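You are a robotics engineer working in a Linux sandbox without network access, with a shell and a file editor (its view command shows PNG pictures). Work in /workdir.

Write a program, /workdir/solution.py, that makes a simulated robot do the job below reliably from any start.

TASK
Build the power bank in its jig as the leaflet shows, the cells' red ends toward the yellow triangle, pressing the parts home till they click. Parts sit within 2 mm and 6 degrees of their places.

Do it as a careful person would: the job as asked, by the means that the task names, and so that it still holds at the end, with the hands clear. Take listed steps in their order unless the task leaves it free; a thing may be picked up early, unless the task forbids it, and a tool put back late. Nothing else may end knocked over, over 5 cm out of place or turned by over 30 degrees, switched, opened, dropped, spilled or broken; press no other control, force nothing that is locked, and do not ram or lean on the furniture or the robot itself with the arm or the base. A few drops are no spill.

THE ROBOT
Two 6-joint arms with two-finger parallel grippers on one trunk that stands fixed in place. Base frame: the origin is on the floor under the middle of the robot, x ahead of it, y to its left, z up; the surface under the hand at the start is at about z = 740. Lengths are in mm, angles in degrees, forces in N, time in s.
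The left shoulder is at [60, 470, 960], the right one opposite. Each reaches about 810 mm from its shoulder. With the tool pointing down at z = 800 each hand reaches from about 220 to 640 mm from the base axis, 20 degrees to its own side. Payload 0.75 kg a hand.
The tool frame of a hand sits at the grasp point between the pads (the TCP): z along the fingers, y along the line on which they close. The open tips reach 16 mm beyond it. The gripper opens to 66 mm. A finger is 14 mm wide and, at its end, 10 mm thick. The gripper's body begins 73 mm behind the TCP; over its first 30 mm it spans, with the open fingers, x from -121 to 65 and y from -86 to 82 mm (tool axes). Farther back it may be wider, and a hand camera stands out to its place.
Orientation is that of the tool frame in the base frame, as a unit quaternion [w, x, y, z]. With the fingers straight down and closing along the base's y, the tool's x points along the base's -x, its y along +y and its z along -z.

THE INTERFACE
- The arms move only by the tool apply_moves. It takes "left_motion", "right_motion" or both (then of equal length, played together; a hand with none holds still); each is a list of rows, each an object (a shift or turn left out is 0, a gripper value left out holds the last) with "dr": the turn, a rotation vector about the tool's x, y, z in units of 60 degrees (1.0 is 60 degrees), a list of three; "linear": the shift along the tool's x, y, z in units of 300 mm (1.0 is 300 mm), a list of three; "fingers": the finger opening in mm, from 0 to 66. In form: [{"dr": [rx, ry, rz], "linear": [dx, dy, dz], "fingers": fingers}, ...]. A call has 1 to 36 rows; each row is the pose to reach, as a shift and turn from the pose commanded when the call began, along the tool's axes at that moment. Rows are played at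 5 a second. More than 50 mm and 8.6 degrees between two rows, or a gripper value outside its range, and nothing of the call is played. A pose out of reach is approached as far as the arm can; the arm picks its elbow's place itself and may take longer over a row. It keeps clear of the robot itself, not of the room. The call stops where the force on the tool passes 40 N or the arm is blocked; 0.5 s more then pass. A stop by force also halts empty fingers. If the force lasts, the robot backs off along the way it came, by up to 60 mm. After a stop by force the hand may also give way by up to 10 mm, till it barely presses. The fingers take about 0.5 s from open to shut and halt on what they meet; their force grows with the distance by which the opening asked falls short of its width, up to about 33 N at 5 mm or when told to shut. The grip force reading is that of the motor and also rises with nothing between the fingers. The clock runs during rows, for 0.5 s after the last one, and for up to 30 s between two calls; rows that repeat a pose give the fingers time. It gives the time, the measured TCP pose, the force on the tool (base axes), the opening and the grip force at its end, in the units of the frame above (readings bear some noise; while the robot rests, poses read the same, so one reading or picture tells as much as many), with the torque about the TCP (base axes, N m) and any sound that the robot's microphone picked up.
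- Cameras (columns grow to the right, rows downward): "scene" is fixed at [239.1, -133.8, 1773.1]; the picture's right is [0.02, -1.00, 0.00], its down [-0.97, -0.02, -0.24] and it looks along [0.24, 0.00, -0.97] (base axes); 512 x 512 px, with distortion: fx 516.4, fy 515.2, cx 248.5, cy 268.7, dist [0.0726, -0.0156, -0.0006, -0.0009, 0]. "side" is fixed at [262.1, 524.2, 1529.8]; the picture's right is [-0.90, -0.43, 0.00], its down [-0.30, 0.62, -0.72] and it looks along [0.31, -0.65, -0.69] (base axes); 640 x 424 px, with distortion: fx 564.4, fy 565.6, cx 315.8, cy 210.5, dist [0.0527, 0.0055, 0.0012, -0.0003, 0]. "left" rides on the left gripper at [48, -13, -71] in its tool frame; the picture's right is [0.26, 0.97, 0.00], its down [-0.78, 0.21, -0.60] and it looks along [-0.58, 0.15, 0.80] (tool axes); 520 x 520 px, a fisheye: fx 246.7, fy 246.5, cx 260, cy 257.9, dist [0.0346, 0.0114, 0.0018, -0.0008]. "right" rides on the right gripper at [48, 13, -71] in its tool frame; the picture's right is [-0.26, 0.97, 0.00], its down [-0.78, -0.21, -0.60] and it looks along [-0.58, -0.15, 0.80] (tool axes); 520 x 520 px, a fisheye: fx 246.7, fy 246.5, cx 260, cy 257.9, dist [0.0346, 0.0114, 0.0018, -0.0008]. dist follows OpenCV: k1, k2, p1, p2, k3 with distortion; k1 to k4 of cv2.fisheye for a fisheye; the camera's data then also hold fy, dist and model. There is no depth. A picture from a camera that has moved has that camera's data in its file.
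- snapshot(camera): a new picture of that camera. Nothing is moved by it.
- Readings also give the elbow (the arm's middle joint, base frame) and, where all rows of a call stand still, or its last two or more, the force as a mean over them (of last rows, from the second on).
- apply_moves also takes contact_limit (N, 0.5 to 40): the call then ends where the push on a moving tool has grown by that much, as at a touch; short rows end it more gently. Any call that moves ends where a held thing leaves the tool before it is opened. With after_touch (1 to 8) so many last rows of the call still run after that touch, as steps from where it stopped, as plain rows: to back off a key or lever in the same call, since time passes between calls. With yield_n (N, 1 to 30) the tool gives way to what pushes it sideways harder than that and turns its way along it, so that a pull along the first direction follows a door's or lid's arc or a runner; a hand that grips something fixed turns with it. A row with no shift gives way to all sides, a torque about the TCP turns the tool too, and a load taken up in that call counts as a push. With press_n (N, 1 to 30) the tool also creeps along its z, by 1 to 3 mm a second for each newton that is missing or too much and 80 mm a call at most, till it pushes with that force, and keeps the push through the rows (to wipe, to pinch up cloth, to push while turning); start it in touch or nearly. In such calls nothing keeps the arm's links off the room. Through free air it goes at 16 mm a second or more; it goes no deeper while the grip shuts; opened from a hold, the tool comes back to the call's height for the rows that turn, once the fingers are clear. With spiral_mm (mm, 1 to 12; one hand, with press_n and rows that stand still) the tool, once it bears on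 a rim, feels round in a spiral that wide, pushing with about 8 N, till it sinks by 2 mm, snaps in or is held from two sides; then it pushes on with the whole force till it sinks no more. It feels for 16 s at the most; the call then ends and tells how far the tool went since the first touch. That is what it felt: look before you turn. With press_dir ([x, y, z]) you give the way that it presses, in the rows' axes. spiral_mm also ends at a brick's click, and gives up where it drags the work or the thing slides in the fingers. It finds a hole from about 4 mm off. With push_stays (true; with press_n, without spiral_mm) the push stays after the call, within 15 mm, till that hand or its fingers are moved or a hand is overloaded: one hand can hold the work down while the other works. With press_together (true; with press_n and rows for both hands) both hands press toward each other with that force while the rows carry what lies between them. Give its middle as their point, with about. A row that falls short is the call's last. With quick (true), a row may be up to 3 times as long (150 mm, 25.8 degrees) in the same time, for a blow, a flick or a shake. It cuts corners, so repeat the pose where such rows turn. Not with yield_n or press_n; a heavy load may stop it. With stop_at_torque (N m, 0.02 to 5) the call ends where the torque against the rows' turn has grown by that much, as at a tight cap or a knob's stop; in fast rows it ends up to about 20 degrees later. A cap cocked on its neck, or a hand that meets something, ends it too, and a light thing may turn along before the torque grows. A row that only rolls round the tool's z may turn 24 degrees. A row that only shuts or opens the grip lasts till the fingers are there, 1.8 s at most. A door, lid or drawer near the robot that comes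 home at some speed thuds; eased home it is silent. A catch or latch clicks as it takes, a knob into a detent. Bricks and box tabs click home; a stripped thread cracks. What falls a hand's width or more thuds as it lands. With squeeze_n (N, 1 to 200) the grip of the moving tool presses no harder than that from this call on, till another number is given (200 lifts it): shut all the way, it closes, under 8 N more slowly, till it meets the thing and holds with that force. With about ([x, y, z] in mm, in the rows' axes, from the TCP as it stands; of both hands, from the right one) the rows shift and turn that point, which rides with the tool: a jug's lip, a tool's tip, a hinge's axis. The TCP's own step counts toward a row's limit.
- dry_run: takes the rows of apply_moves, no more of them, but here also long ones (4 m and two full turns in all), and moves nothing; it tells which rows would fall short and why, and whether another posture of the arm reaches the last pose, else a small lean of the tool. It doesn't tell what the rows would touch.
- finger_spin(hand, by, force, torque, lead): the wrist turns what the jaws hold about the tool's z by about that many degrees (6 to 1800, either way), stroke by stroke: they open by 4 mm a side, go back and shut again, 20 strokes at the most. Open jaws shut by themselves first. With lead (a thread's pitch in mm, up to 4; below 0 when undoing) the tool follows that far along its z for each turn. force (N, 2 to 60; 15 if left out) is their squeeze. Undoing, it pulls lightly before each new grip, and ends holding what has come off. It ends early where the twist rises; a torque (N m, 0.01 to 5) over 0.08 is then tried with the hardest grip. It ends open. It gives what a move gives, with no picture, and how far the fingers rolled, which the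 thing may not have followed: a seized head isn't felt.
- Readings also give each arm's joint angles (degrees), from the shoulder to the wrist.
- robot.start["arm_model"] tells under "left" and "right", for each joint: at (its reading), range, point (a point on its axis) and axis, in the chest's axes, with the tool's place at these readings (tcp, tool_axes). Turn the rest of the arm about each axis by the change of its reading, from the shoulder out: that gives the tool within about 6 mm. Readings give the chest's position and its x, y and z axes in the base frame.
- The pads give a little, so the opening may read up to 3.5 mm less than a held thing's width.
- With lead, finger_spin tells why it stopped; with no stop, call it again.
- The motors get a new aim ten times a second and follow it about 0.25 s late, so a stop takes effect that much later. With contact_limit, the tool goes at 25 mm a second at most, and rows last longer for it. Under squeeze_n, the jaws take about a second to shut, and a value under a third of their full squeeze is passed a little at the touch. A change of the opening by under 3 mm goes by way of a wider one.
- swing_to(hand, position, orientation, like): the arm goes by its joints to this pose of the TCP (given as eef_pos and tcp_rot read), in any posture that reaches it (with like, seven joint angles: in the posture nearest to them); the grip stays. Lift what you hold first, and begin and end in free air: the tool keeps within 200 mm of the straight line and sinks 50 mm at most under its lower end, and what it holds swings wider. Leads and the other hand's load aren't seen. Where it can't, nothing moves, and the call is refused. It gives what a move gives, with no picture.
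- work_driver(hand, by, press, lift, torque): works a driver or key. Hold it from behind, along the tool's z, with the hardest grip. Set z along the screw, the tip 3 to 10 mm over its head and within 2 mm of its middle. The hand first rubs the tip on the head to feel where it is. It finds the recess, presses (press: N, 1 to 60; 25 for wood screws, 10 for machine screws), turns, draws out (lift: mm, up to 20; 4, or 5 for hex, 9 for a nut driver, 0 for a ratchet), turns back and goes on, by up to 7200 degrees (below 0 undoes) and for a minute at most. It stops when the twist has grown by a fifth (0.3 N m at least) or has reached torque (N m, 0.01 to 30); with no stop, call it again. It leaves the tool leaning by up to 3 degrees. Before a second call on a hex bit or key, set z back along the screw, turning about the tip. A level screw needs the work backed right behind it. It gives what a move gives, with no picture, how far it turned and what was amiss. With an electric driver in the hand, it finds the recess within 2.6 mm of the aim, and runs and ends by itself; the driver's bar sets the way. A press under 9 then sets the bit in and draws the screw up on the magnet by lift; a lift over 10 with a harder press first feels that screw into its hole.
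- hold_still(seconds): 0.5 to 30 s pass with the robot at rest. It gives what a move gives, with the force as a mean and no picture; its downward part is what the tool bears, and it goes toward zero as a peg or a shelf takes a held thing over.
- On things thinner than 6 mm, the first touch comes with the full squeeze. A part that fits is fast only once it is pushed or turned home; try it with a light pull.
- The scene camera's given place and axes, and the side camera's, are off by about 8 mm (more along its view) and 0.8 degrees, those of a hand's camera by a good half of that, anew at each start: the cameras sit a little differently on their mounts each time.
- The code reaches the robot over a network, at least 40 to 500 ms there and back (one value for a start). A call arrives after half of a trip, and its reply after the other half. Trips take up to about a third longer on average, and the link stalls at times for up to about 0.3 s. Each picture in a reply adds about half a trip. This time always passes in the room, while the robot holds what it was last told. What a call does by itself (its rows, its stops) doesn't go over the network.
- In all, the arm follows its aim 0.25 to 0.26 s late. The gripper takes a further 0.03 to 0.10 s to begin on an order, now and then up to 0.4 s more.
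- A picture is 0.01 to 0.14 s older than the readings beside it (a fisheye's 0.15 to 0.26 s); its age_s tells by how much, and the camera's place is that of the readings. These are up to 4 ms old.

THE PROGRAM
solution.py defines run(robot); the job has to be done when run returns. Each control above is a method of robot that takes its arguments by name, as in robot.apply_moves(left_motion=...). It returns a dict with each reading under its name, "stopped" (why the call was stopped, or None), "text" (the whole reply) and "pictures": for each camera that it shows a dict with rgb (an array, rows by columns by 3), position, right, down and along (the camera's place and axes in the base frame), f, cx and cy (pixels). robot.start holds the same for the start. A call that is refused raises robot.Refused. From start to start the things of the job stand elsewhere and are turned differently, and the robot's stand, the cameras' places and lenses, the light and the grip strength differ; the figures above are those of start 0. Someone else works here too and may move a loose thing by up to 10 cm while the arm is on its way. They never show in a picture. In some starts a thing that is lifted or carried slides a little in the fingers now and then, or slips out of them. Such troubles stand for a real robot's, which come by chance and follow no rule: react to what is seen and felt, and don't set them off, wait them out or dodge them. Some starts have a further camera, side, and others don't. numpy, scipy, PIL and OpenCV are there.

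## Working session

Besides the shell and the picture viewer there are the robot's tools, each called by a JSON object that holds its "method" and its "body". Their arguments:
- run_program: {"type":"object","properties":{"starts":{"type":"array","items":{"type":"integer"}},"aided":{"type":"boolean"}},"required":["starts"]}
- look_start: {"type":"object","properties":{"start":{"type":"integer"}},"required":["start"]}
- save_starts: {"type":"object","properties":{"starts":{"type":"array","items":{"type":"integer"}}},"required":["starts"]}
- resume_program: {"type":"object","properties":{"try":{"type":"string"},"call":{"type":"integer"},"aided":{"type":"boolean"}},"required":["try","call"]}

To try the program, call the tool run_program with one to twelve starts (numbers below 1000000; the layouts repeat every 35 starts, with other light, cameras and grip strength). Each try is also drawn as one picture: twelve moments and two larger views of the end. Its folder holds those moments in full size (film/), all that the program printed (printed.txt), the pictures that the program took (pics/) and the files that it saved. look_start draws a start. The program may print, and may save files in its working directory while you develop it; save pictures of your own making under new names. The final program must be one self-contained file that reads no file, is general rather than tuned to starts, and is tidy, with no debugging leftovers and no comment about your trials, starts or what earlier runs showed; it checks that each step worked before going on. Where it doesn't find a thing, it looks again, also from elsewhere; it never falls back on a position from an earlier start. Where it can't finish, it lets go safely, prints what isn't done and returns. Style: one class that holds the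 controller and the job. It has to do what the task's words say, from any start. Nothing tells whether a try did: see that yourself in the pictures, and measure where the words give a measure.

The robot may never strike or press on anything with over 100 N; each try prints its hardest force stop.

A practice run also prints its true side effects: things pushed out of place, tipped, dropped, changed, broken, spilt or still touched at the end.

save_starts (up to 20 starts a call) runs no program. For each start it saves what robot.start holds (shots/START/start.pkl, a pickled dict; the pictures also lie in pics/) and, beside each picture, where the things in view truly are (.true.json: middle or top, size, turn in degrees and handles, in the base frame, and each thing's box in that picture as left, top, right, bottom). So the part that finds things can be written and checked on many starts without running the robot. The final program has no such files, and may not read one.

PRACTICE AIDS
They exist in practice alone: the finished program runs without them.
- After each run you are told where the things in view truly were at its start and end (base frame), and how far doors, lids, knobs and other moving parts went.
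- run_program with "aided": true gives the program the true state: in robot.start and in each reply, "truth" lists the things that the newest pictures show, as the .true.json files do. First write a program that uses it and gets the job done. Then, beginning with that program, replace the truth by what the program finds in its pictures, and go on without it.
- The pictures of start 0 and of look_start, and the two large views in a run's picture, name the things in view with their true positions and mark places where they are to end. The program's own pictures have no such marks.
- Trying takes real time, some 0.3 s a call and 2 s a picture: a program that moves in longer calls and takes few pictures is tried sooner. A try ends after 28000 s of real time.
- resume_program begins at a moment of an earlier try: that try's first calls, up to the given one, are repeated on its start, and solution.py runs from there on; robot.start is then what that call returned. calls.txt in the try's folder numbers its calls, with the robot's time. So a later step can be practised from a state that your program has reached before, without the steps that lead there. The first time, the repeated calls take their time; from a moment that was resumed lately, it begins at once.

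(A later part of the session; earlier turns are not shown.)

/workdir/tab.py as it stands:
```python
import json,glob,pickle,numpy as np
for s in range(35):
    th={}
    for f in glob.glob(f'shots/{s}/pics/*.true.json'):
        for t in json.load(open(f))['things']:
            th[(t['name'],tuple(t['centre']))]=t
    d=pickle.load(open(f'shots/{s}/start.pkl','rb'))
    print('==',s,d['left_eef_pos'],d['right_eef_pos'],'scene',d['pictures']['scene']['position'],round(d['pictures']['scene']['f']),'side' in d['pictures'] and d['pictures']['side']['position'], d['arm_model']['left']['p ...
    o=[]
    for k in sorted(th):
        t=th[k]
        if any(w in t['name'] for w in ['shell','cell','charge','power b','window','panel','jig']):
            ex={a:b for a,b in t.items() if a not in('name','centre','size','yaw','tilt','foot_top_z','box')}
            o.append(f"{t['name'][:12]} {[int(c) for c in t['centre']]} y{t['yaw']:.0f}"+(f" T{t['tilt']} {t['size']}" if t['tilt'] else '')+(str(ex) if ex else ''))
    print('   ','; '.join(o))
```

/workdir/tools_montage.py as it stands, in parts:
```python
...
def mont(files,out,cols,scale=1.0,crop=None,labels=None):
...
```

View /workdir/v/a.png

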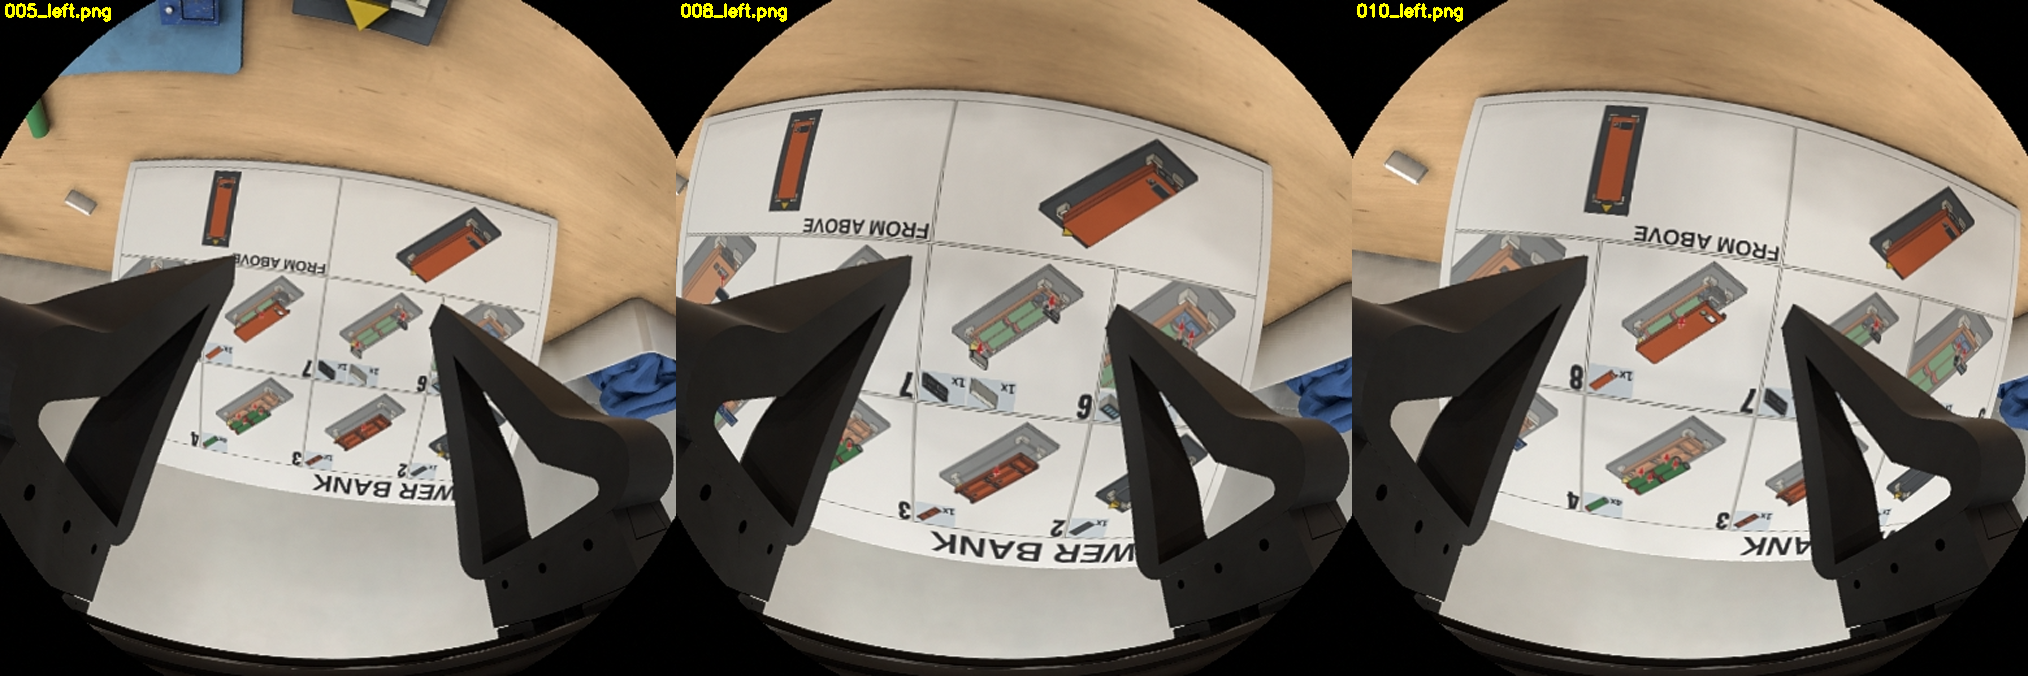

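View /workdir/v/b.png

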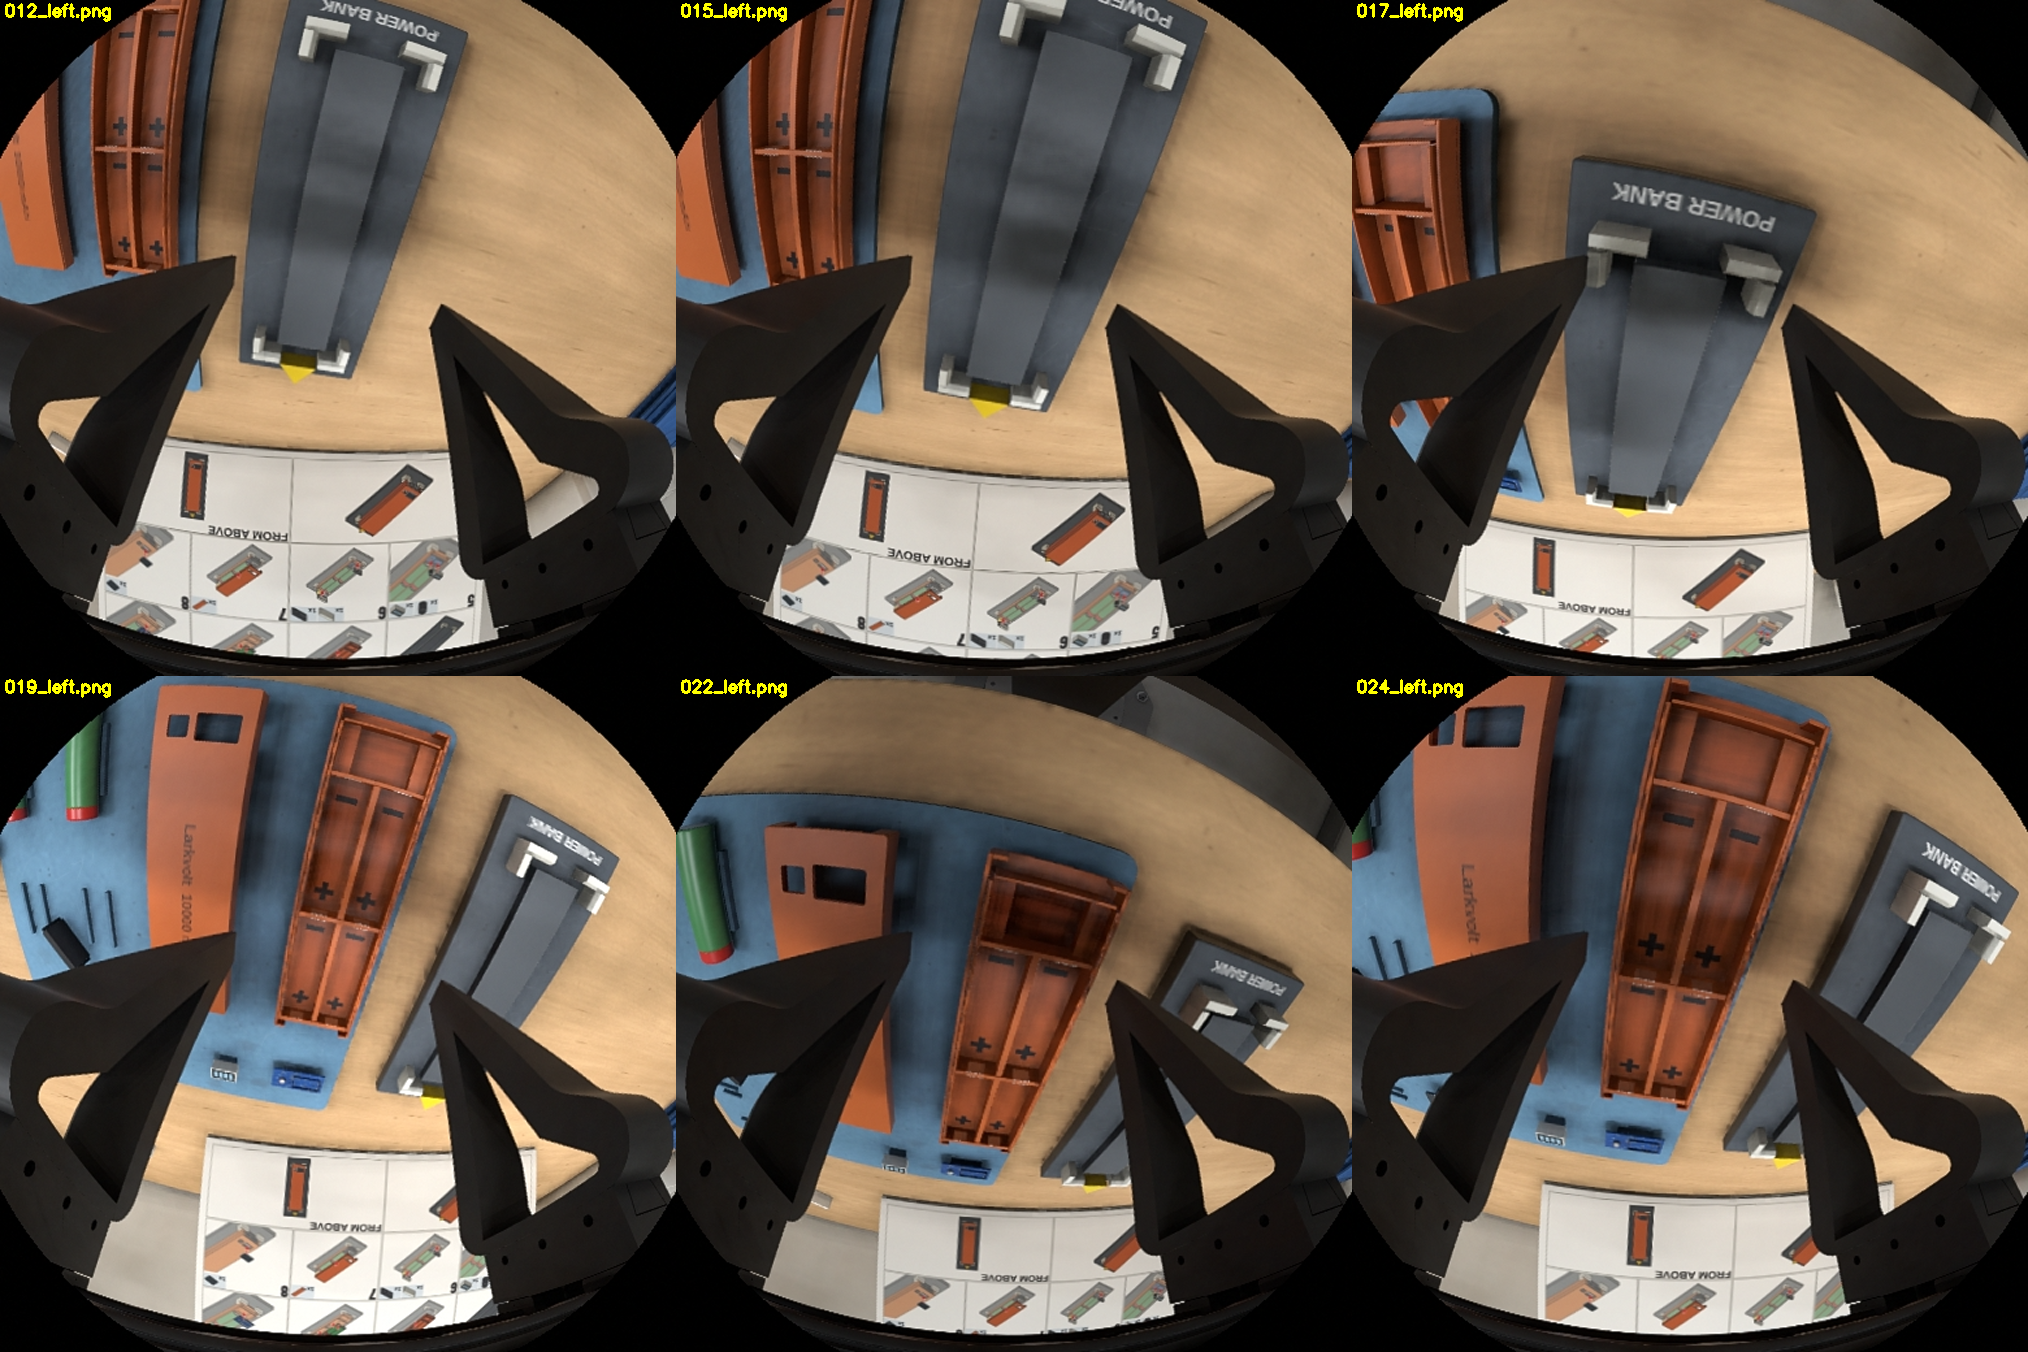

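View /workdir/v/c.png

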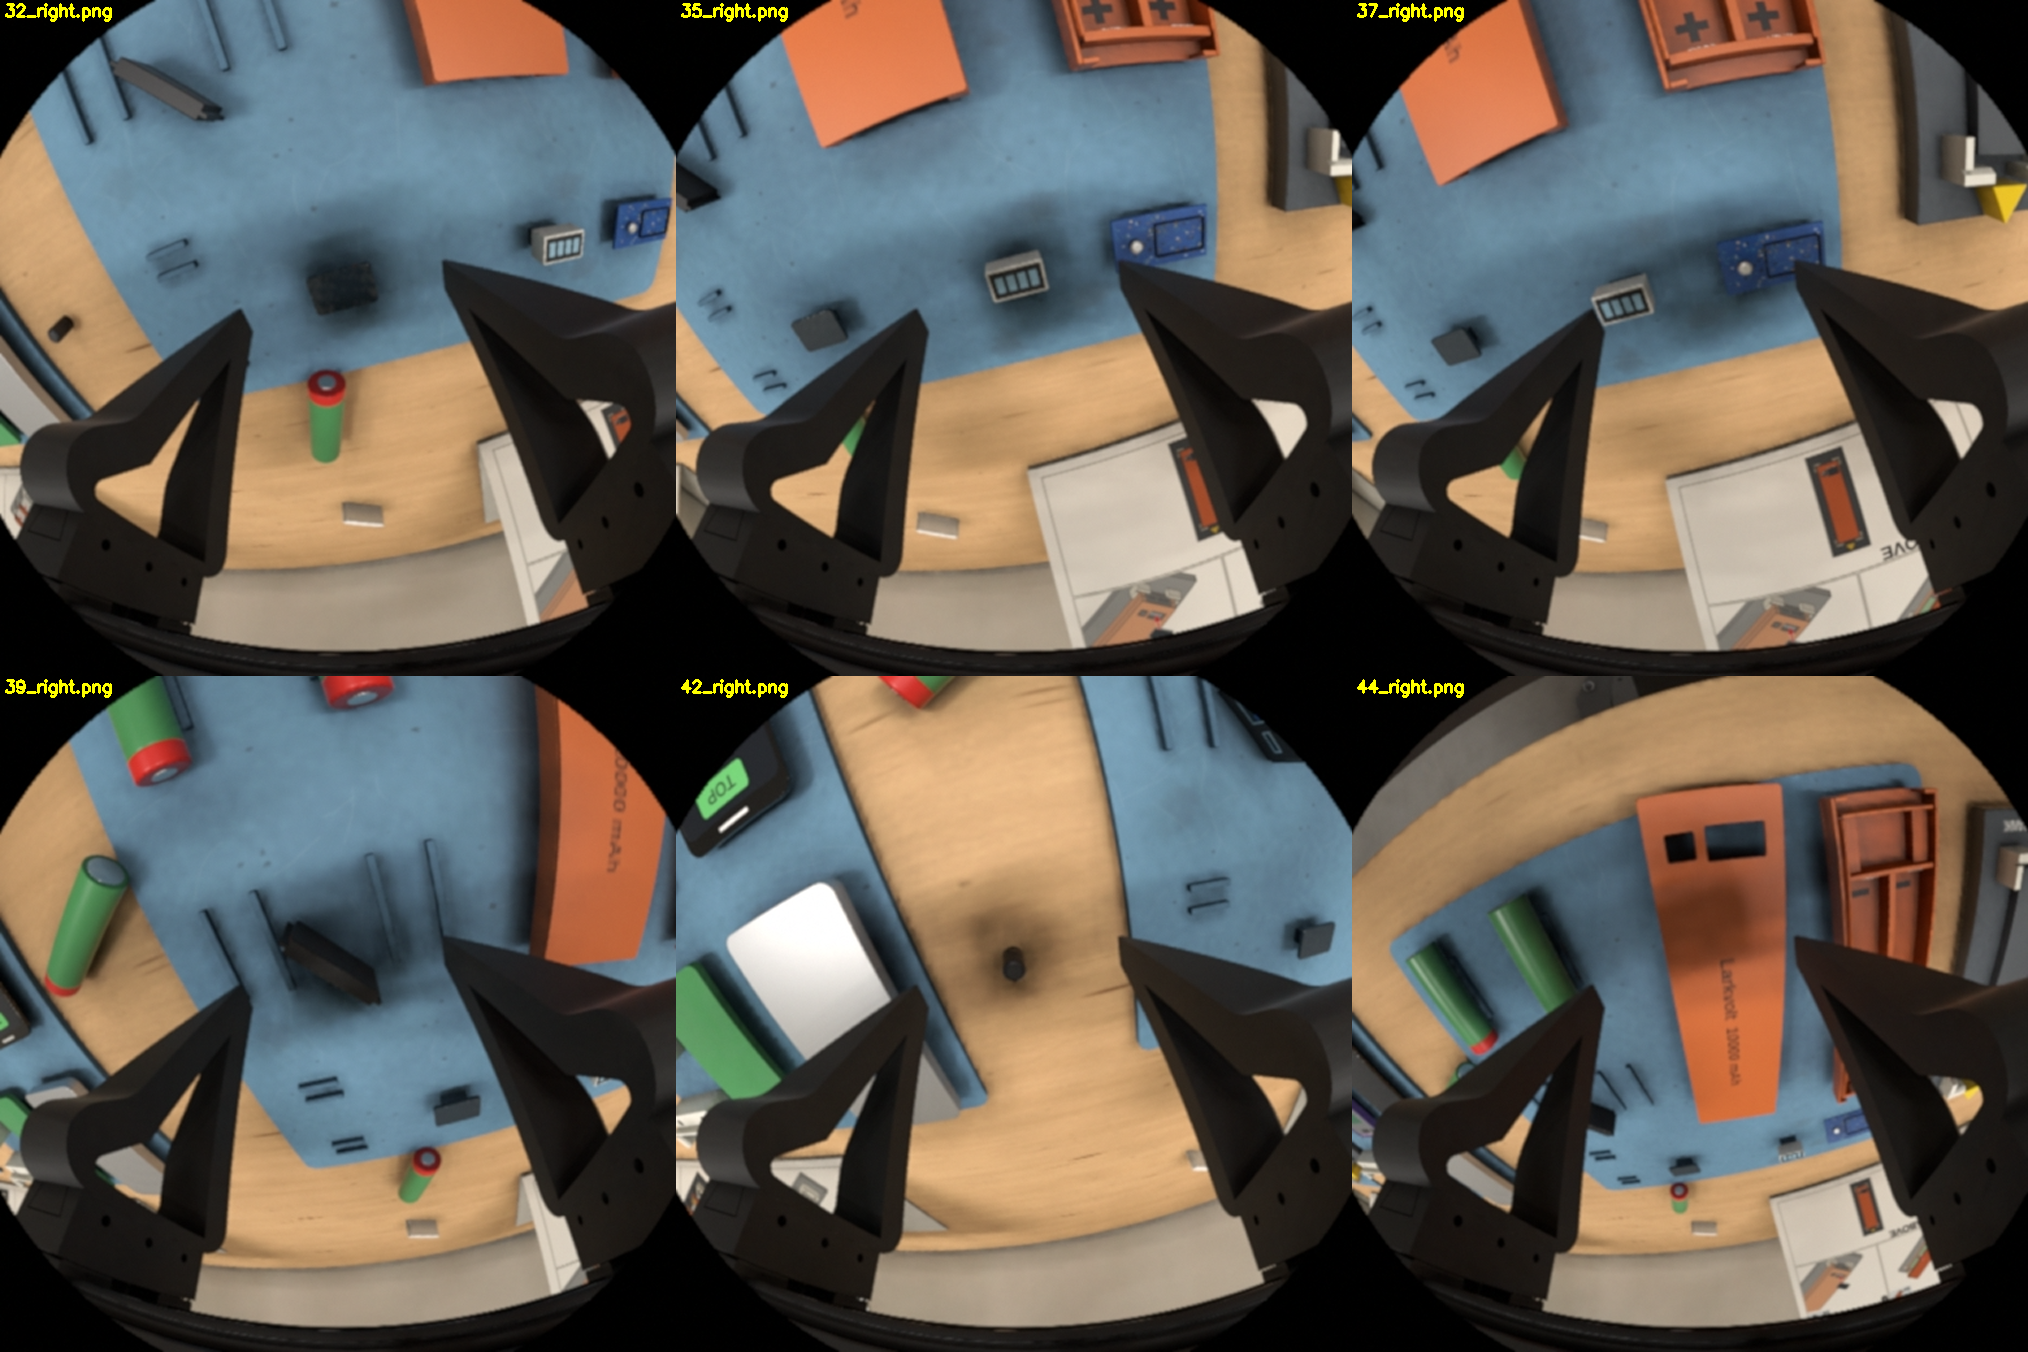

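```bash
cd /workdir; mkdir -p lib
cat > lib/base.py <<'E'
import numpy as np, pickle, time
from scipy.spatial.transform import Rotation as Rot
def pose(r,h):
    q=r[h+'_tcp_rot']; return np.array(r[h+'_eef_pos'],float), Rot.from_quat([q[1],q[2],q[3],q[0]]).as_matrix()
DOWN=np.diag([-1.,1,-1])
def ori(yaw=0,pitch=0,roll=0):
    return Rot.from_euler('z',yaw,degrees=True).as_matrix()@Rot.from_euler('y',-pitch,degrees=True).as_matrix()@Rot.from_euler('x',roll,degrees=True).as_matrix()@DOWN
class X:
    def __init__(s,robot):
        s.robot=robot; s.r=robot.start; s.log=[]
        s.cmd={h:(pose(s.r,h)[0],DOWN.copy()) for h in('left','right')}
        s.rec('start')
    def rec(s,tag):
        s.log.append(dict(tag=tag,cmd=dict(s.cmd),r={k:v for k,v in s.r.items() if k not in('pictures','truth')}))
    def save(s): pickle.dump(s.log,open('log.pkl','wb'))
    def path(s,h,poses,tag='',fingers=None,**kw):
        p0,R0=s.cmd[h]
        rows=[dict(linear=[float(v) for v in R0.T@(np.array(p,float)-p0)/300],dr=[float(v) for v in Rot.from_matrix(R0.T@R).as_rotvec(degrees=True)/60]) for p,R in poses]
        if fingers is not None:
            for r in rows:r['fingers']=fingers
        s.r=s.robot.apply_moves(**{h+'_motion':rows},**kw)
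        s.cmd[h]=(np.array(poses[-1][0],float),poses[-1][1]); s.rec(tag)
        if s.r['stopped']: print('STOP',s.r['stopped'])
    def go(s,h,p,R,tag='',step=30,**kw):
        p0,R0=s.cmd[h]; p=np.array(p,float)
        w=Rot.from_matrix(R0.T@R).as_rotvec()
        n=int(max(1,np.ceil(np.linalg.norm(p-p0)/step),np.ceil(np.degrees(np.linalg.norm(w))/7)))
        s.path(h,[(p0+(p-p0)*(i+1)/n,R0@Rot.from_rotvec(w*(i+1)/n).as_matrix()) for i in range(n)],tag,**kw)
    def hold(s,t,tag='hold'):
        s.r=s.robot.hold_still(seconds=t); s.rec(tag)
    def snap(s,cam,tag=''):
        r=s.robot.snapshot(camera=cam); s.log.append(dict(tag='pic'+tag,cmd=dict(s.cmd),r=s.log[-1]['r'],pic=r['pictures'][cam],cam=cam,truth=r.get('truth')))
E
cat > solution.py <<'E'
import sys; sys.path.insert(0,'/workdir')
from lib.base import *
def run(robot):
    x=X(robot); rng=np.random.default_rng(1)
    for h,c in(('left',np.array([365,150,850.])),('right',np.array([420,-200,850.]))):
        x.go(h,c,ori()); x.hold(1); x.hold(3)
        for ax in range(3):
            e=np.eye(3)[ax]
            for d in [2,4,6,8,10,12,14,12,10,8,6,4,2,0,-2,-4,-6,-8,-10,0]:
                x.go(h,c+d*e,ori(),'s%d'%ax)
        for k in range(30):
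            x.go(h,c+rng.uniform(-1,1,3)*[60,60,30]+[0,0,30],ori(rng.uniform(-30,30),rng.uniform(-10,10),rng.uniform(-10,10)),'rand')
            if k%3==0: x.hold(0.5)
        x.go(h,[300,300 if h=='left' else -300,950],ori())
    x.save()
E
```

```text
(no output)
```

{"method": "run_program", "body": {"starts": [21,8]}}

```text
start 21: the program ran to its end; ended at 254 s after 208 calls; force stops 0; side effects: none; picture: runs/005_start21/film.png
truly, at the start (base frame, mm): lower shell middle [328.0, -7.0, 760.0], turned -90.0 degrees; upper shell middle [328.0, -87.0, 759.0], turned -90.0 degrees; lithium cell middle [274.0, -161.0, 754.0], turned -90.0 degrees; lithium cell middle [274.0, -221.0, 754.0], turned -90.0 degrees; lithium cell middle [338.0, -284.0, 752.0], turned -154.0 degrees; lithium cell middle [556.0, -184.0, 752.0], turned 73.0 degrees; charge board middle [480.0, -7.0, 755.0], turned -90.0 degrees; charge indicator middle [480.0, -65.0, 758.0], turned -90.0 degrees; power button middle [459.0, -305.0, 747.0], turned -153.0 degrees; indicator window middle [480.0, -155.0, 755.0], turned -90.0 degrees; port panel middle [392.0, -189.0, 754.0], turned 37.0 degrees; torch panel middle [693.0, -192.0, 749.0], turned -128.0 degrees; pressure plate middle [465.0, -383.0, 757.0], turned -90.0 degrees; replacement screen middle [305.0, -383.0, 754.0], turned -90.0 degrees; foam pad middle [465.0, -475.0, 755.0], turned -90.0 degrees; phone board middle [385.0, -475.0, 746.0], turned -90.0 degrees
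truly, at the end (base frame, mm): lower shell middle [328.0, -7.0, 760.0], turned -90.0 degrees; upper shell middle [328.0, -87.0, 759.0], turned -90.0 degrees; lithium cell middle [274.0, -161.0, 754.0], turned -90.0 degrees; lithium cell middle [274.0, -221.0, 754.0], turned -90.0 degrees; lithium cell middle [338.0, -284.0, 752.0], turned -154.0 degrees; lithium cell middle [556.0, -184.0, 752.0], turned 73.0 degrees; charge board middle [480.0, -7.0, 755.0], turned -90.0 degrees; charge indicator middle [480.0, -65.0, 758.0], turned -90.0 degrees; power button middle [459.0, -305.0, 747.0], turned -153.0 degrees; indicator window middle [480.0, -155.0, 755.0], turned -90.0 degrees; port panel middle [392.0, -189.0, 754.0], turned 37.0 degrees; torch panel middle [693.0, -192.0, 749.0], turned -128.0 degrees; replacement screen middle [305.0, -383.0, 754.0], turned -90.0 degrees; purple phone middle [305.0, -475.0, 757.0], turned -90.0 degrees; pressure plate middle [465.0, -383.0, 757.0], turned -90.0 degrees; phone board middle [385.0, -475.0, 746.0], turned -90.0 degrees

start 8: the program ran to its end; ended at 237 s after 208 calls; force stops 0; side effects: none; picture: runs/005_start8/film.png
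truly, at the start (base frame, mm): lower shell middle [328.0, 93.0, 760.0], turned -90.0 degrees; upper shell middle [328.0, 13.0, 759.0], turned -90.0 degrees; lithium cell middle [602.0, -175.0, 749.0], turned -15.0 degrees; lithium cell middle [412.0, -220.0, 749.0], turned 116.0 degrees; lithium cell middle [307.0, -152.0, 754.0], turned -83.0 degrees; lithium cell middle [479.0, -179.0, 752.0], turned -23.0 degrees; charge board middle [480.0, 93.0, 755.0], turned -90.0 degrees; charge indicator middle [480.0, 35.0, 758.0], turned -90.0 degrees; power button middle [518.0, 51.0, 752.0], turned -104.0 degrees; indicator window middle [480.0, -55.0, 755.0], turned -90.0 degrees; port panel middle [560.0, -187.0, 749.0], turned 110.0 degrees; torch panel middle [251.0, -47.0, 754.0], turned 24.0 degrees; power bank jig middle [365.0, 200.0, 753.0], turned -90.0 degrees; power bank parts board middle [380.0, -15.0, 751.0], turned -90.0 degrees; replacement screen middle [305.0, -283.0, 754.0], turned -90.0 degrees; pressure plate middle [465.0, -283.0, 757.0], turned -90.0 degrees
truly, at the end (base frame, mm): lower shell middle [328.0, 93.0, 760.0], turned -90.0 degrees; upper shell middle [328.0, 13.0, 759.0], turned -90.0 degrees; lithium cell middle [602.0, -175.0, 749.0], turned -15.0 degrees; lithium cell middle [412.0, -220.0, 749.0], turned 116.0 degrees; lithium cell middle [307.0, -152.0, 754.0], turned -83.0 degrees; lithium cell middle [479.0, -179.0, 752.0], turned -23.0 degrees; charge board middle [480.0, 93.0, 755.0], turned -90.0 degrees; charge indicator middle [480.0, 35.0, 758.0], turned -90.0 degrees; power button middle [518.0, 51.0, 752.0], turned -104.0 degrees; indicator window middle [480.0, -55.0, 755.0], turned -90.0 degrees; port panel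 middle [560.0, -187.0, 749.0], turned 110.0 degrees; torch panel middle [251.0, -47.0, 754.0], turned 24.0 degrees; replacement screen middle [305.0, -283.0, 754.0], turned -90.0 degrees; purple phone middle [305.0, -375.0, 757.0], turned -90.0 degrees; phone board middle [385.0, -375.0, 746.0], turned -90.0 degrees; power bank jig middle [365.0, 200.0, 753.0], turned -90.0 degrees
```

```bash
cd /workdir; cat > lib/kin.py <<'E'
import numpy as np
from scipy.spatial.transform import Rotation as Rot
IDX=[0,1,3,4,5,6]
class Kin:
    def __init__(s,m,chest=(0,0,960.)):
        s.at=np.radians(np.array(m['at']))[IDX]; s.pt=np.array(m['point'])[IDX]+chest
        a=np.array(m['axis'])[IDX]; s.ax=a/np.linalg.norm(a,axis=1)[:,None]
        s.tcp=np.array(m['tcp'])+chest; U,_,V=np.linalg.svd(np.array(m['tool_axes']).T); s.R=U@V
    def fk(s,q):
        R=np.eye(3);t=np.zeros(3);A=[];P=[]
        for i in range(6):
            A.append(R@s.ax[i]);P.append(R@s.pt[i]+t)
            Ri=Rot.from_rotvec(s.ax[i]*(q[i]-s.at[i])).as_matrix()
            t=t+R@(s.pt[i]-Ri@s.pt[i]);R=R@Ri
        p=R@s.tcp+t;A=np.array(A)
        return p,R@s.R,np.vstack([np.cross(A,p-np.array(P)).T,A.T])
    def ik(s,p,R,q):
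        q=q.copy()
        for _ in range(30):
            p1,R1,J=s.fk(q);e=np.r_[p-p1,Rot.from_matrix(R@R1.T).as_rotvec()]
            d=np.linalg.solve(J,e);q+=d
            if abs(d).max()<1e-8:break
        return q
E
cat > an1.py <<'E'
import pickle,sys
from lib.base import *; from lib.kin import *
np.set_printoptions(precision=2,suppress=True,linewidth=200)
L=pickle.load(open(sys.argv[1]+'/log.pkl','rb'))
am=L[0]['r']['arm_model']
h=sys.argv[2]
K=Kin(am[h]);last=None
for l in L:
    r=l['r']; 
    if last is not None and np.allclose(l['cmd'][h][0],last) and l['tag']!='hold':continue
    if l['tag']=='hold' and not np.allclose(l['cmd'][h][0][1],l['cmd'][h][0][1]):continue
    last=l['cmd'][h][0]
    q=np.radians(r[h+'_joint angles'])[IDX];p,R=pose(r,h)
    pf,Rf,J=K.fk(q)
    qm=K.ik(p,R,q);qc=K.ik(*l['cmd'][h],q)
    tau=J.T@np.r_[np.array(r[h+'_force'])/1000,r[h+'_moment']]
    print(f"{l['tag']:5s}",l['cmd'][h][0].round(0),'e',(p-l['cmd'][h][0]).round(1),'dq',np.degrees(qc-qm),'tau',tau,'fk %.1f'%np.linalg.norm(pf-p))
E
python3 an1.py runs/005_start21 left | awk 'NR<=24 || (NR>=45 && NR<=78)'
```

```text
start [ 272.   99. 1072.] e [0. 0. 0.] dq [ 0.03 -0.63  0.9  -0.06 -1.1   0.13] tau [ 0.23  0.12  0.08  0.15  0.02 -0.02] fk 0.7
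      [365. 150. 850.] e [ 0.  -0.7  6.6] dq [-0.06  0.45  0.68 -0.   -1.3   0.06] tau [ 0.06 -2.59 -2.81 -0.02 -0.71  0.01] fk 0.4
hold  [365. 150. 850.] e [ 0.2 -0.2  5.4] dq [ 0.    0.38  0.55 -0.   -1.09  0.12] tau [ 0.39 -2.31 -1.89  0.14 -0.14  0.02] fk 0.3
hold  [365. 150. 850.] e [-0.3  0.7  4.5] dq [ 0.04  0.36  0.38 -0.01 -1.06  0.16] tau [ 0.32 -1.37 -0.85  0.06  0.17 -0.01] fk 0.6
s0    [367. 150. 850.] e [-1.9  1.1  3.8] dq [-0.07  0.43  0.1  -0.01 -1.02  0.05] tau [ 0.53 -0.26  1.98  0.19  1.53  0.01] fk 0.6
s0    [369. 150. 850.] e [-2.7  2.5  2.6] dq [ 0.01  0.52 -0.33 -0.1  -0.76  0.07] tau [0.29 1.09 4.7  0.1  2.61 0.04] fk 0.3
s0    [371. 150. 850.] e [-2.3  2.5  2.2] dq [ 0.05  0.44 -0.27 -0.1  -0.73  0.1 ] tau [0.4  1.27 5.19 0.14 2.83 0.02] fk 0.4
s0    [373. 150. 850.] e [-2.3  2.8  2.8] dq [ 0.08  0.53 -0.3  -0.1  -0.8   0.13] tau [0.07 1.13 5.09 0.01 2.82 0.01] fk 0.7
s0    [375. 150. 850.] e [-2.5  3.7  1.9] dq [ 0.14  0.57 -0.57 -0.1  -0.57  0.3 ] tau [ 0.52  1.33  5.2   0.16  2.83 -0.01] fk 0.3
s0    [377. 150. 850.] e [-2.6  3.   2.4] dq [ 0.07  0.55 -0.43 -0.09 -0.69  0.23] tau [0.17 1.72 5.47 0.04 2.85 0.02] fk 0.2
s0    [379. 150. 850.] e [-2.5  2.5  2.4] dq [ 0.04  0.48 -0.31 -0.09 -0.74  0.19] tau [0.19 1.88 5.46 0.02 2.8  0.02] fk 0.4
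s0    [377. 150. 850.] e [-0.4  2.5  2.5] dq [ 0.22  0.25  0.12 -0.09 -0.94  0.38] tau [ 0.44 -0.7   0.27  0.1   0.62 -0.03] fk 0.5
s0    [375. 150. 850.] e [1.6 2.4 2.2] dq [ 0.36  0.02  0.44  0.   -0.95  0.47] tau [-0.49 -2.31 -3.29 -0.28 -1.14 -0.06] fk 0.3
s0    [373. 150. 850.] e [1.1 2.9 0.5] dq [ 0.36 -0.21  0.46 -0.   -1.07  0.48] tau [-0.3  -1.86 -3.64 -0.18 -1.55 -0.03] fk 0.6
s0    [371. 150. 850.] e [ 1.6  2.9 -0.3] dq [ 0.41 -0.43  0.67 -0.01 -1.21  0.53] tau [-0.58 -1.56 -3.7  -0.33 -1.68 -0.08] fk 0.5
s0    [369. 150. 850.] e [ 0.8  2.8 -2. ] dq [ 0.37 -0.65  0.67 -0.11 -1.23  0.53] tau [-0.56 -1.64 -4.26 -0.3  -2.07 -0.07] fk 0.6
s0    [367. 150. 850.] e [ 0.7  2.4 -3. ] dq [ 0.29 -0.92  0.91 -0.02 -1.45  0.42] tau [-0.31 -1.13 -4.03 -0.21 -2.1  -0.06] fk 0.3
s0    [365. 150. 850.] e [-0.6  3.6 -5.7] dq [ 0.28 -0.99  0.42 -0.03 -1.05  0.41] tau [-0.55 -0.61 -4.45 -0.29 -2.6  -0.04] fk 0.5
s0    [363. 150. 850.] e [-1.3  2.7 -7. ] dq [ 0.14 -1.24  0.55 -0.05 -1.09  0.28] tau [-0.22 -0.8  -4.82 -0.18 -2.75 -0.07] fk 0.6
s0    [361. 150. 850.] e [-1.8  3.7 -8.7] dq [ 0.19 -1.42  0.47 -0.06 -1.16  0.45] tau [-0.38 -0.37 -4.88 -0.24 -2.95 -0.07] fk 0.3
s0    [359. 150. 850.] e [-1.6  4.2 -8.9] dq [ 0.25 -1.41  0.39 -0.07 -1.09  0.51] tau [-0.34 -0.6  -5.21 -0.2  -3.08 -0.04] fk 0.4
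s0    [357. 150. 850.] e [-1.9  3.7 -8.6] dq [ 0.14 -1.36  0.37  0.02 -1.04  0.36] tau [-0.66  0.02 -4.79 -0.35 -3.06 -0.06] fk 0.4
s0    [355. 150. 850.] e [-1.4  4.  -9.3] dq [ 0.22 -1.45  0.37  0.01 -0.95  0.33] tau [-0.27 -0.35 -5.04 -0.19 -3.07 -0.06] fk 0.5
s0    [365. 150. 850.] e [-4.3  3.2 -4.2] dq [-0.1  -0.38 -0.29 -0.04 -0.78  0.03] tau [0.26 2.27 4.18 0.09 1.71 0.02] fk 0.4
s2    [365. 150. 852.] e [-1.2  1.4 -4. ] dq [ 0.02 -0.73  0.36 -0.03 -0.76  0.04] tau [ 0.34 -0.22 -2.66  0.15 -1.9   0.04] fk 0.3
s2    [365. 150. 854.] e [-1.6  2.4 -5.9] dq [ 0.12 -0.98  0.36 -0.13 -0.92  0.18] tau [ 0.47  1.23 -0.36  0.21 -1.    0.03] fk 0.2
s2    [365. 150. 856.] e [-1.9  2.7 -7.7] dq [ 0.12 -1.18  0.29 -0.14 -0.81  0.18] tau [ 0.    1.27 -1.18 -0.01 -1.58 -0.  ] fk 0.3
s2    [365. 150. 858.] e [-2.7  3.4 -9.3] dq [ 0.11 -1.25  0.05 -0.14 -0.67  0.18] tau [ 0.1   1.77 -1.04  0.04 -1.7  -0.01] fk 0.2
s2    [365. 150. 860.] e [ -3.7   4.2 -11.2] dq [ 0.05 -1.45 -0.03 -0.06 -0.79  0.08] tau [ 0.27  2.77  0.71  0.08 -0.84 -0.02] fk 0.4
s2    [365. 150. 862.] e [ -4.    4.6 -12.6] dq [ 0.06 -1.59 -0.1  -0.06 -0.74  0.09] tau [ 0.28  2.46  0.95  0.16 -0.62  0.05] fk 0.3
s2    [365. 150. 864.] e [ -4.6   5.2 -12.3] dq [ 0.06 -1.51 -0.18 -0.07 -0.9   0.09] tau [-0.31  3.62  2.81 -0.09  0.21  0.03] fk 0.5
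s2    [365. 150. 862.] e [-4.4  5.  -9.9] dq [ 0.06 -1.33  0.05 -0.07 -1.31  0.09] tau [-0.01  2.6   1.43  0.    0.03  0.04] fk 0.4
s2    [365. 150. 860.] e [-4.2  4.5 -7.7] dq [ 0.07 -1.07  0.09 -0.15 -1.37  0.14] tau [-0.34  2.05  1.09 -0.1   0.15  0.02] fk 0.7
s2    [365. 150. 858.] e [-3.5  4.1 -5.6] dq [ 0.06 -0.86  0.2  -0.05 -1.45  0.09] tau [0.22 1.63 1.5  0.09 0.61 0.01] fk 0.6
s2    [365. 150. 856.] e [-2.2  2.7 -3.4] dq [ 0.09 -0.64  0.32 -0.13 -1.22  0.15] tau [0.12 1.56 1.09 0.04 0.37 0.01] fk 0.3
s2    [365. 150. 854.] e [-1.2  1.8 -1.1] dq [ 0.1  -0.45  0.52 -0.12 -1.28  0.16] tau [-0.19 -0.66 -2.52 -0.03 -1.22  0.05] fk 0.3
s2    [365. 150. 852.] e [-0.5  0.8  0.5] dq [ 0.07 -0.31  0.63 -0.12 -1.21  0.13] tau [ 0.24 -1.46 -3.12  0.1  -1.3   0.02] fk 0.3
s2    [365. 150. 850.] e [0.1 0.5 2.3] dq [ 0.1  -0.05  0.6  -0.11 -1.11  0.15] tau [-0.08 -1.98 -3.07 -0.02 -1.08 -0.02] fk 0.1
s2    [365. 150. 848.] e [-0.2  0.8  3.1] dq [ 0.1   0.1   0.52 -0.11 -1.18  0.15] tau [ 0.09 -1.63 -2.77 -0.01 -1.01 -0.03] fk 0.6
s2    [365. 150. 846.] e [0.1 0.8 4.1] dq [ 0.12  0.25  0.48 -0.1  -1.13  0.17] tau [-0.35 -2.46 -3.4  -0.15 -1.12 -0.01] fk 0.3
s2    [365. 150. 844.] e [0.1 0.7 5.9] dq [ 0.11  0.42  0.59 -0.1  -1.41  0.16] tau [-0.27 -1.82 -1.17 -0.11  0.18  0.04] fk 0.3
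s2    [365. 150. 842.] e [0.4 0.3 6.7] dq [ 0.1   0.61  0.45 -0.1  -1.14  0.15] tau [ 0.35 -2.8  -2.79  0.16 -0.58  0.07] fk 0.3
s2    [365. 150. 840.] e [0.7 0.4 7.8] dq [ 0.14  0.7   0.54 -0.1  -1.32  0.19] tau [ 0.44 -2.42 -2.53  0.15 -0.51  0.01] fk 0.7
s2    [365. 150. 850.] e [-2.1  3.5 -2.6] dq [ 0.13 -0.25 -0.15 -0.03 -0.73  0.14] tau [0.07 1.47 2.52 0.05 0.91 0.05] fk 0.3
rand  [366. 204. 859.] e [-2.2  0.7 -6.7] dq [-0.08 -1.26  0.49 -0.05 -0.86  0.65] tau [-0.02 -0.4  -4.85  0.02 -2.81 -0.09] fk 0.2
hold  [366. 204. 859.] e [-2.2  1.2 -6.6] dq [-0.01 -1.29  0.55 -0.06 -1.05  0.49] tau [ 0.12  0.37 -3.56  0.1  -2.38 -0.07] fk 0.3
rand  [404. 139. 883.] e [-2.5  5.1  2.4] dq [ 0.33  0.7  -0.63 -0.3  -0.79 -0.04] tau [-0.54  1.68  5.51  0.03  3.23  0.06] fk 0.4
rand  [345. 185. 868.] e [-0.4  2.1 -5.6] dq [ 0.13 -1.1   0.46  0.16 -0.78  0.49] tau [-0.31 -0.33 -4.46 -0.03 -2.92 -0.08] fk 0.3
rand  [329. 121. 895.] e [-3.   7.   3.4] dq [ 0.37  1.32 -1.49 -0.39 -0.21  0.32] tau [-0.28  1.37  5.12  0.28  2.89 -0.01] fk 0.3
hold  [329. 121. 895.] e [-2.3  6.1  3.7] dq [ 0.3   1.13 -1.13 -0.23 -0.39  0.33] tau [-0.98  1.24  4.72 -0.03  2.62 -0.01] fk 0.3
rand  [420. 177. 882.] e [-2.2  0.   1.8] dq [-0.22  0.18 -0.01  0.1  -0.57 -0.18] tau [0.23 1.77 5.28 0.27 3.15 0.01] fk 0.5
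rand  [367. 104. 887.] e [-2.9  5.6 -3.1] dq [ 0.26 -0.16 -0.49 -0.32 -0.99  0.73] tau [-0.17  2.26  4.96  0.25  3.1  -0.  ] fk 0.4
rand  [310. 153. 878.] e [-0.7  2.3 -6.8] dq [ 0.2  -1.27  0.48 -0.29 -0.9  -0.36] tau [ 0.54  0.15 -4.24  0.13 -2.71  0.08] fk 0.6
hold  [310. 153. 878.] e [-1.2  2.5 -7. ] dq [ 0.08 -1.2   0.32 -0.1  -0.8  -0.12] tau [ 0.48  0.36 -3.55  0.11 -2.44  0.07] fk 0.2
rand  [376. 121. 900.] e [-2.7  4.8  3.2] dq [ 0.09  1.1  -1.22  0.11 -0.06  0.75] tau [-0.28  1.64  5.05 -0.09  2.93 -0.08] fk 0.5
rand  [323. 188. 891.] e [ 0.1  1.  -5.3] dq [-0.   -1.5   1.    0.28 -1.34  0.38] tau [ 0.28 -0.16 -4.43  0.08 -2.73 -0.09] fk 0.2
rand  [328. 100. 901.] e [-1.   6.1  6.6] dq [ 0.45  0.92 -0.08 -0.43 -1.68  0.7 ] tau [-0.31  1.46  5.    0.27  3.04  0.03] fk 0.7
hold  [328. 100. 901.] e [-0.9  4.6  6.9] dq [ 0.26  0.75  0.23 -0.2  -1.77  0.44] tau [-0.49  1.12  4.7   0.21  2.98  0.03] fk 0.3
```

```bash
cd /workdir; cat > lib/plot.py <<'E'
import numpy as np,cv2
COL=[(200,0,0),(0,0,220),(0,150,0),(160,0,160),(0,140,220),(90,90,90)]
def plot(series,title='',size=(640,300),line=True):
    W,H=size;im=np.full((H,W,3),255,np.uint8)
    xs=np.concatenate([np.asarray(s[0],float) for s in series]);ys=np.concatenate([np.asarray(s[1],float) for s in series])
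    x0,x1,y0,y1=xs.min(),xs.max()+1e-9,ys.min(),ys.max()+1e-9
    f=lambda x,y:(int(45+(x-x0)/(x1-x0)*(W-55)),int(H-20-(y-y0)/(y1-y0)*(H-40)))
    for y in np.linspace(y0,y1,5):
        cv2.line(im,f(x0,y),f(x1,y),(225,225,225));cv2.putText(im,'%.2f'%y,(0,f(x0,y)[1]),0,.38,(0,0,0))
    if y0<0<y1:cv2.line(im,f(x0,0),f(x1,0),(150,150,150))
    for x in np.linspace(x0,x1,5):cv2.putText(im,'%.1f'%x,(f(x,y0)[0]-20,H-5),0,.38,(0,0,0))
    for k,(x,y) in enumerate(series):
        P=[f(a,b) for a,b in zip(x,y)]
        for i,p in enumerate(P):
            cv2.circle(im,p,2,COL[k%6],-1)
            if line and i:cv2.line(im,P[i-1],p,COL[k%6])
    cv2.putText(im,title,(50,14),0,.5,(0,0,0));return im
E
cat > an2.py <<'E'
import pickle,sys
from lib.base import *; from lib.kin import *; from lib.plot import *; from tools_montage import mont
np.set_printoptions(precision=2,suppress=True,linewidth=200)
ims=[]
for run in ['runs/005_start21','runs/005_start8']:
  L=pickle.load(open(run+'/log.pkl','rb'));am=L[0]['r']['arm_model']
  print([ (l['r']['right_eef_pos'],l['r']['right_tcp_rot'],l['r']['right_joint angles'][1]) for l in L[30:35]])
  for h in ['left','right']:
    K=Kin(am[h]);D=[];last=None
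    for l in L:
        r=l['r']
        if l['tag']=='hold' or (last is not None and np.allclose(l['cmd'][h][0],last)):continue
        last=l['cmd'][h][0]
        q=np.radians(r[h+'_joint angles'])[IDX];p,R=pose(r,h)
        qc=K.ik(*l['cmd'][h],q);D.append(np.degrees(np.r_[qc,q]))
    D=np.array(D)
    for j in range(6):
        v=np.diff(D[:,6+j]);e=(D[:,j]-D[:,6+j])[1:]
        ims.append(plot([(np.clip(v,-2,2),e)],f'{run[-7:]} {h} j{j} err vs step',(330,250),False))
mont(ims,'v/a.png',6)
E
python3 an2.py
```

```text
[([420.5, -298.0, 1024.6], [-0.005, -0.001, 1.0, -0.004], 8.4), ([420.5, -298.0, 1024.6], [-0.005, -0.001, 1.0, -0.004], 8.4), ([420.5, -298.0, 1024.6], [-0.005, -0.001, 1.0, -0.004], 8.4), ([420.5, -298.0, 1024.6], [-0.005, -0.001, 1.0, -0.004], 8.4), ([420.5, -298.0, 1024.6], [-0.005, -0.001, 1.0, -0.004], 8.4)]
[([342.9, -88.5, 1000.8], [-0.003, 0.0, 1.0, -0.005], 24.3), ([342.9, -88.5, 1000.8], [-0.003, 0.0, 1.0, -0.005], 24.3), ([342.9, -88.5, 1000.8], [-0.003, 0.0, 1.0, -0.005], 24.3), ([342.9, -88.5, 1000.8], [-0.003, 0.0, 1.0, -0.006], 24.3), ([342.9, -88.5, 1000.8], [-0.003, 0.0, 1.0, -0.006], 24.3)]
```

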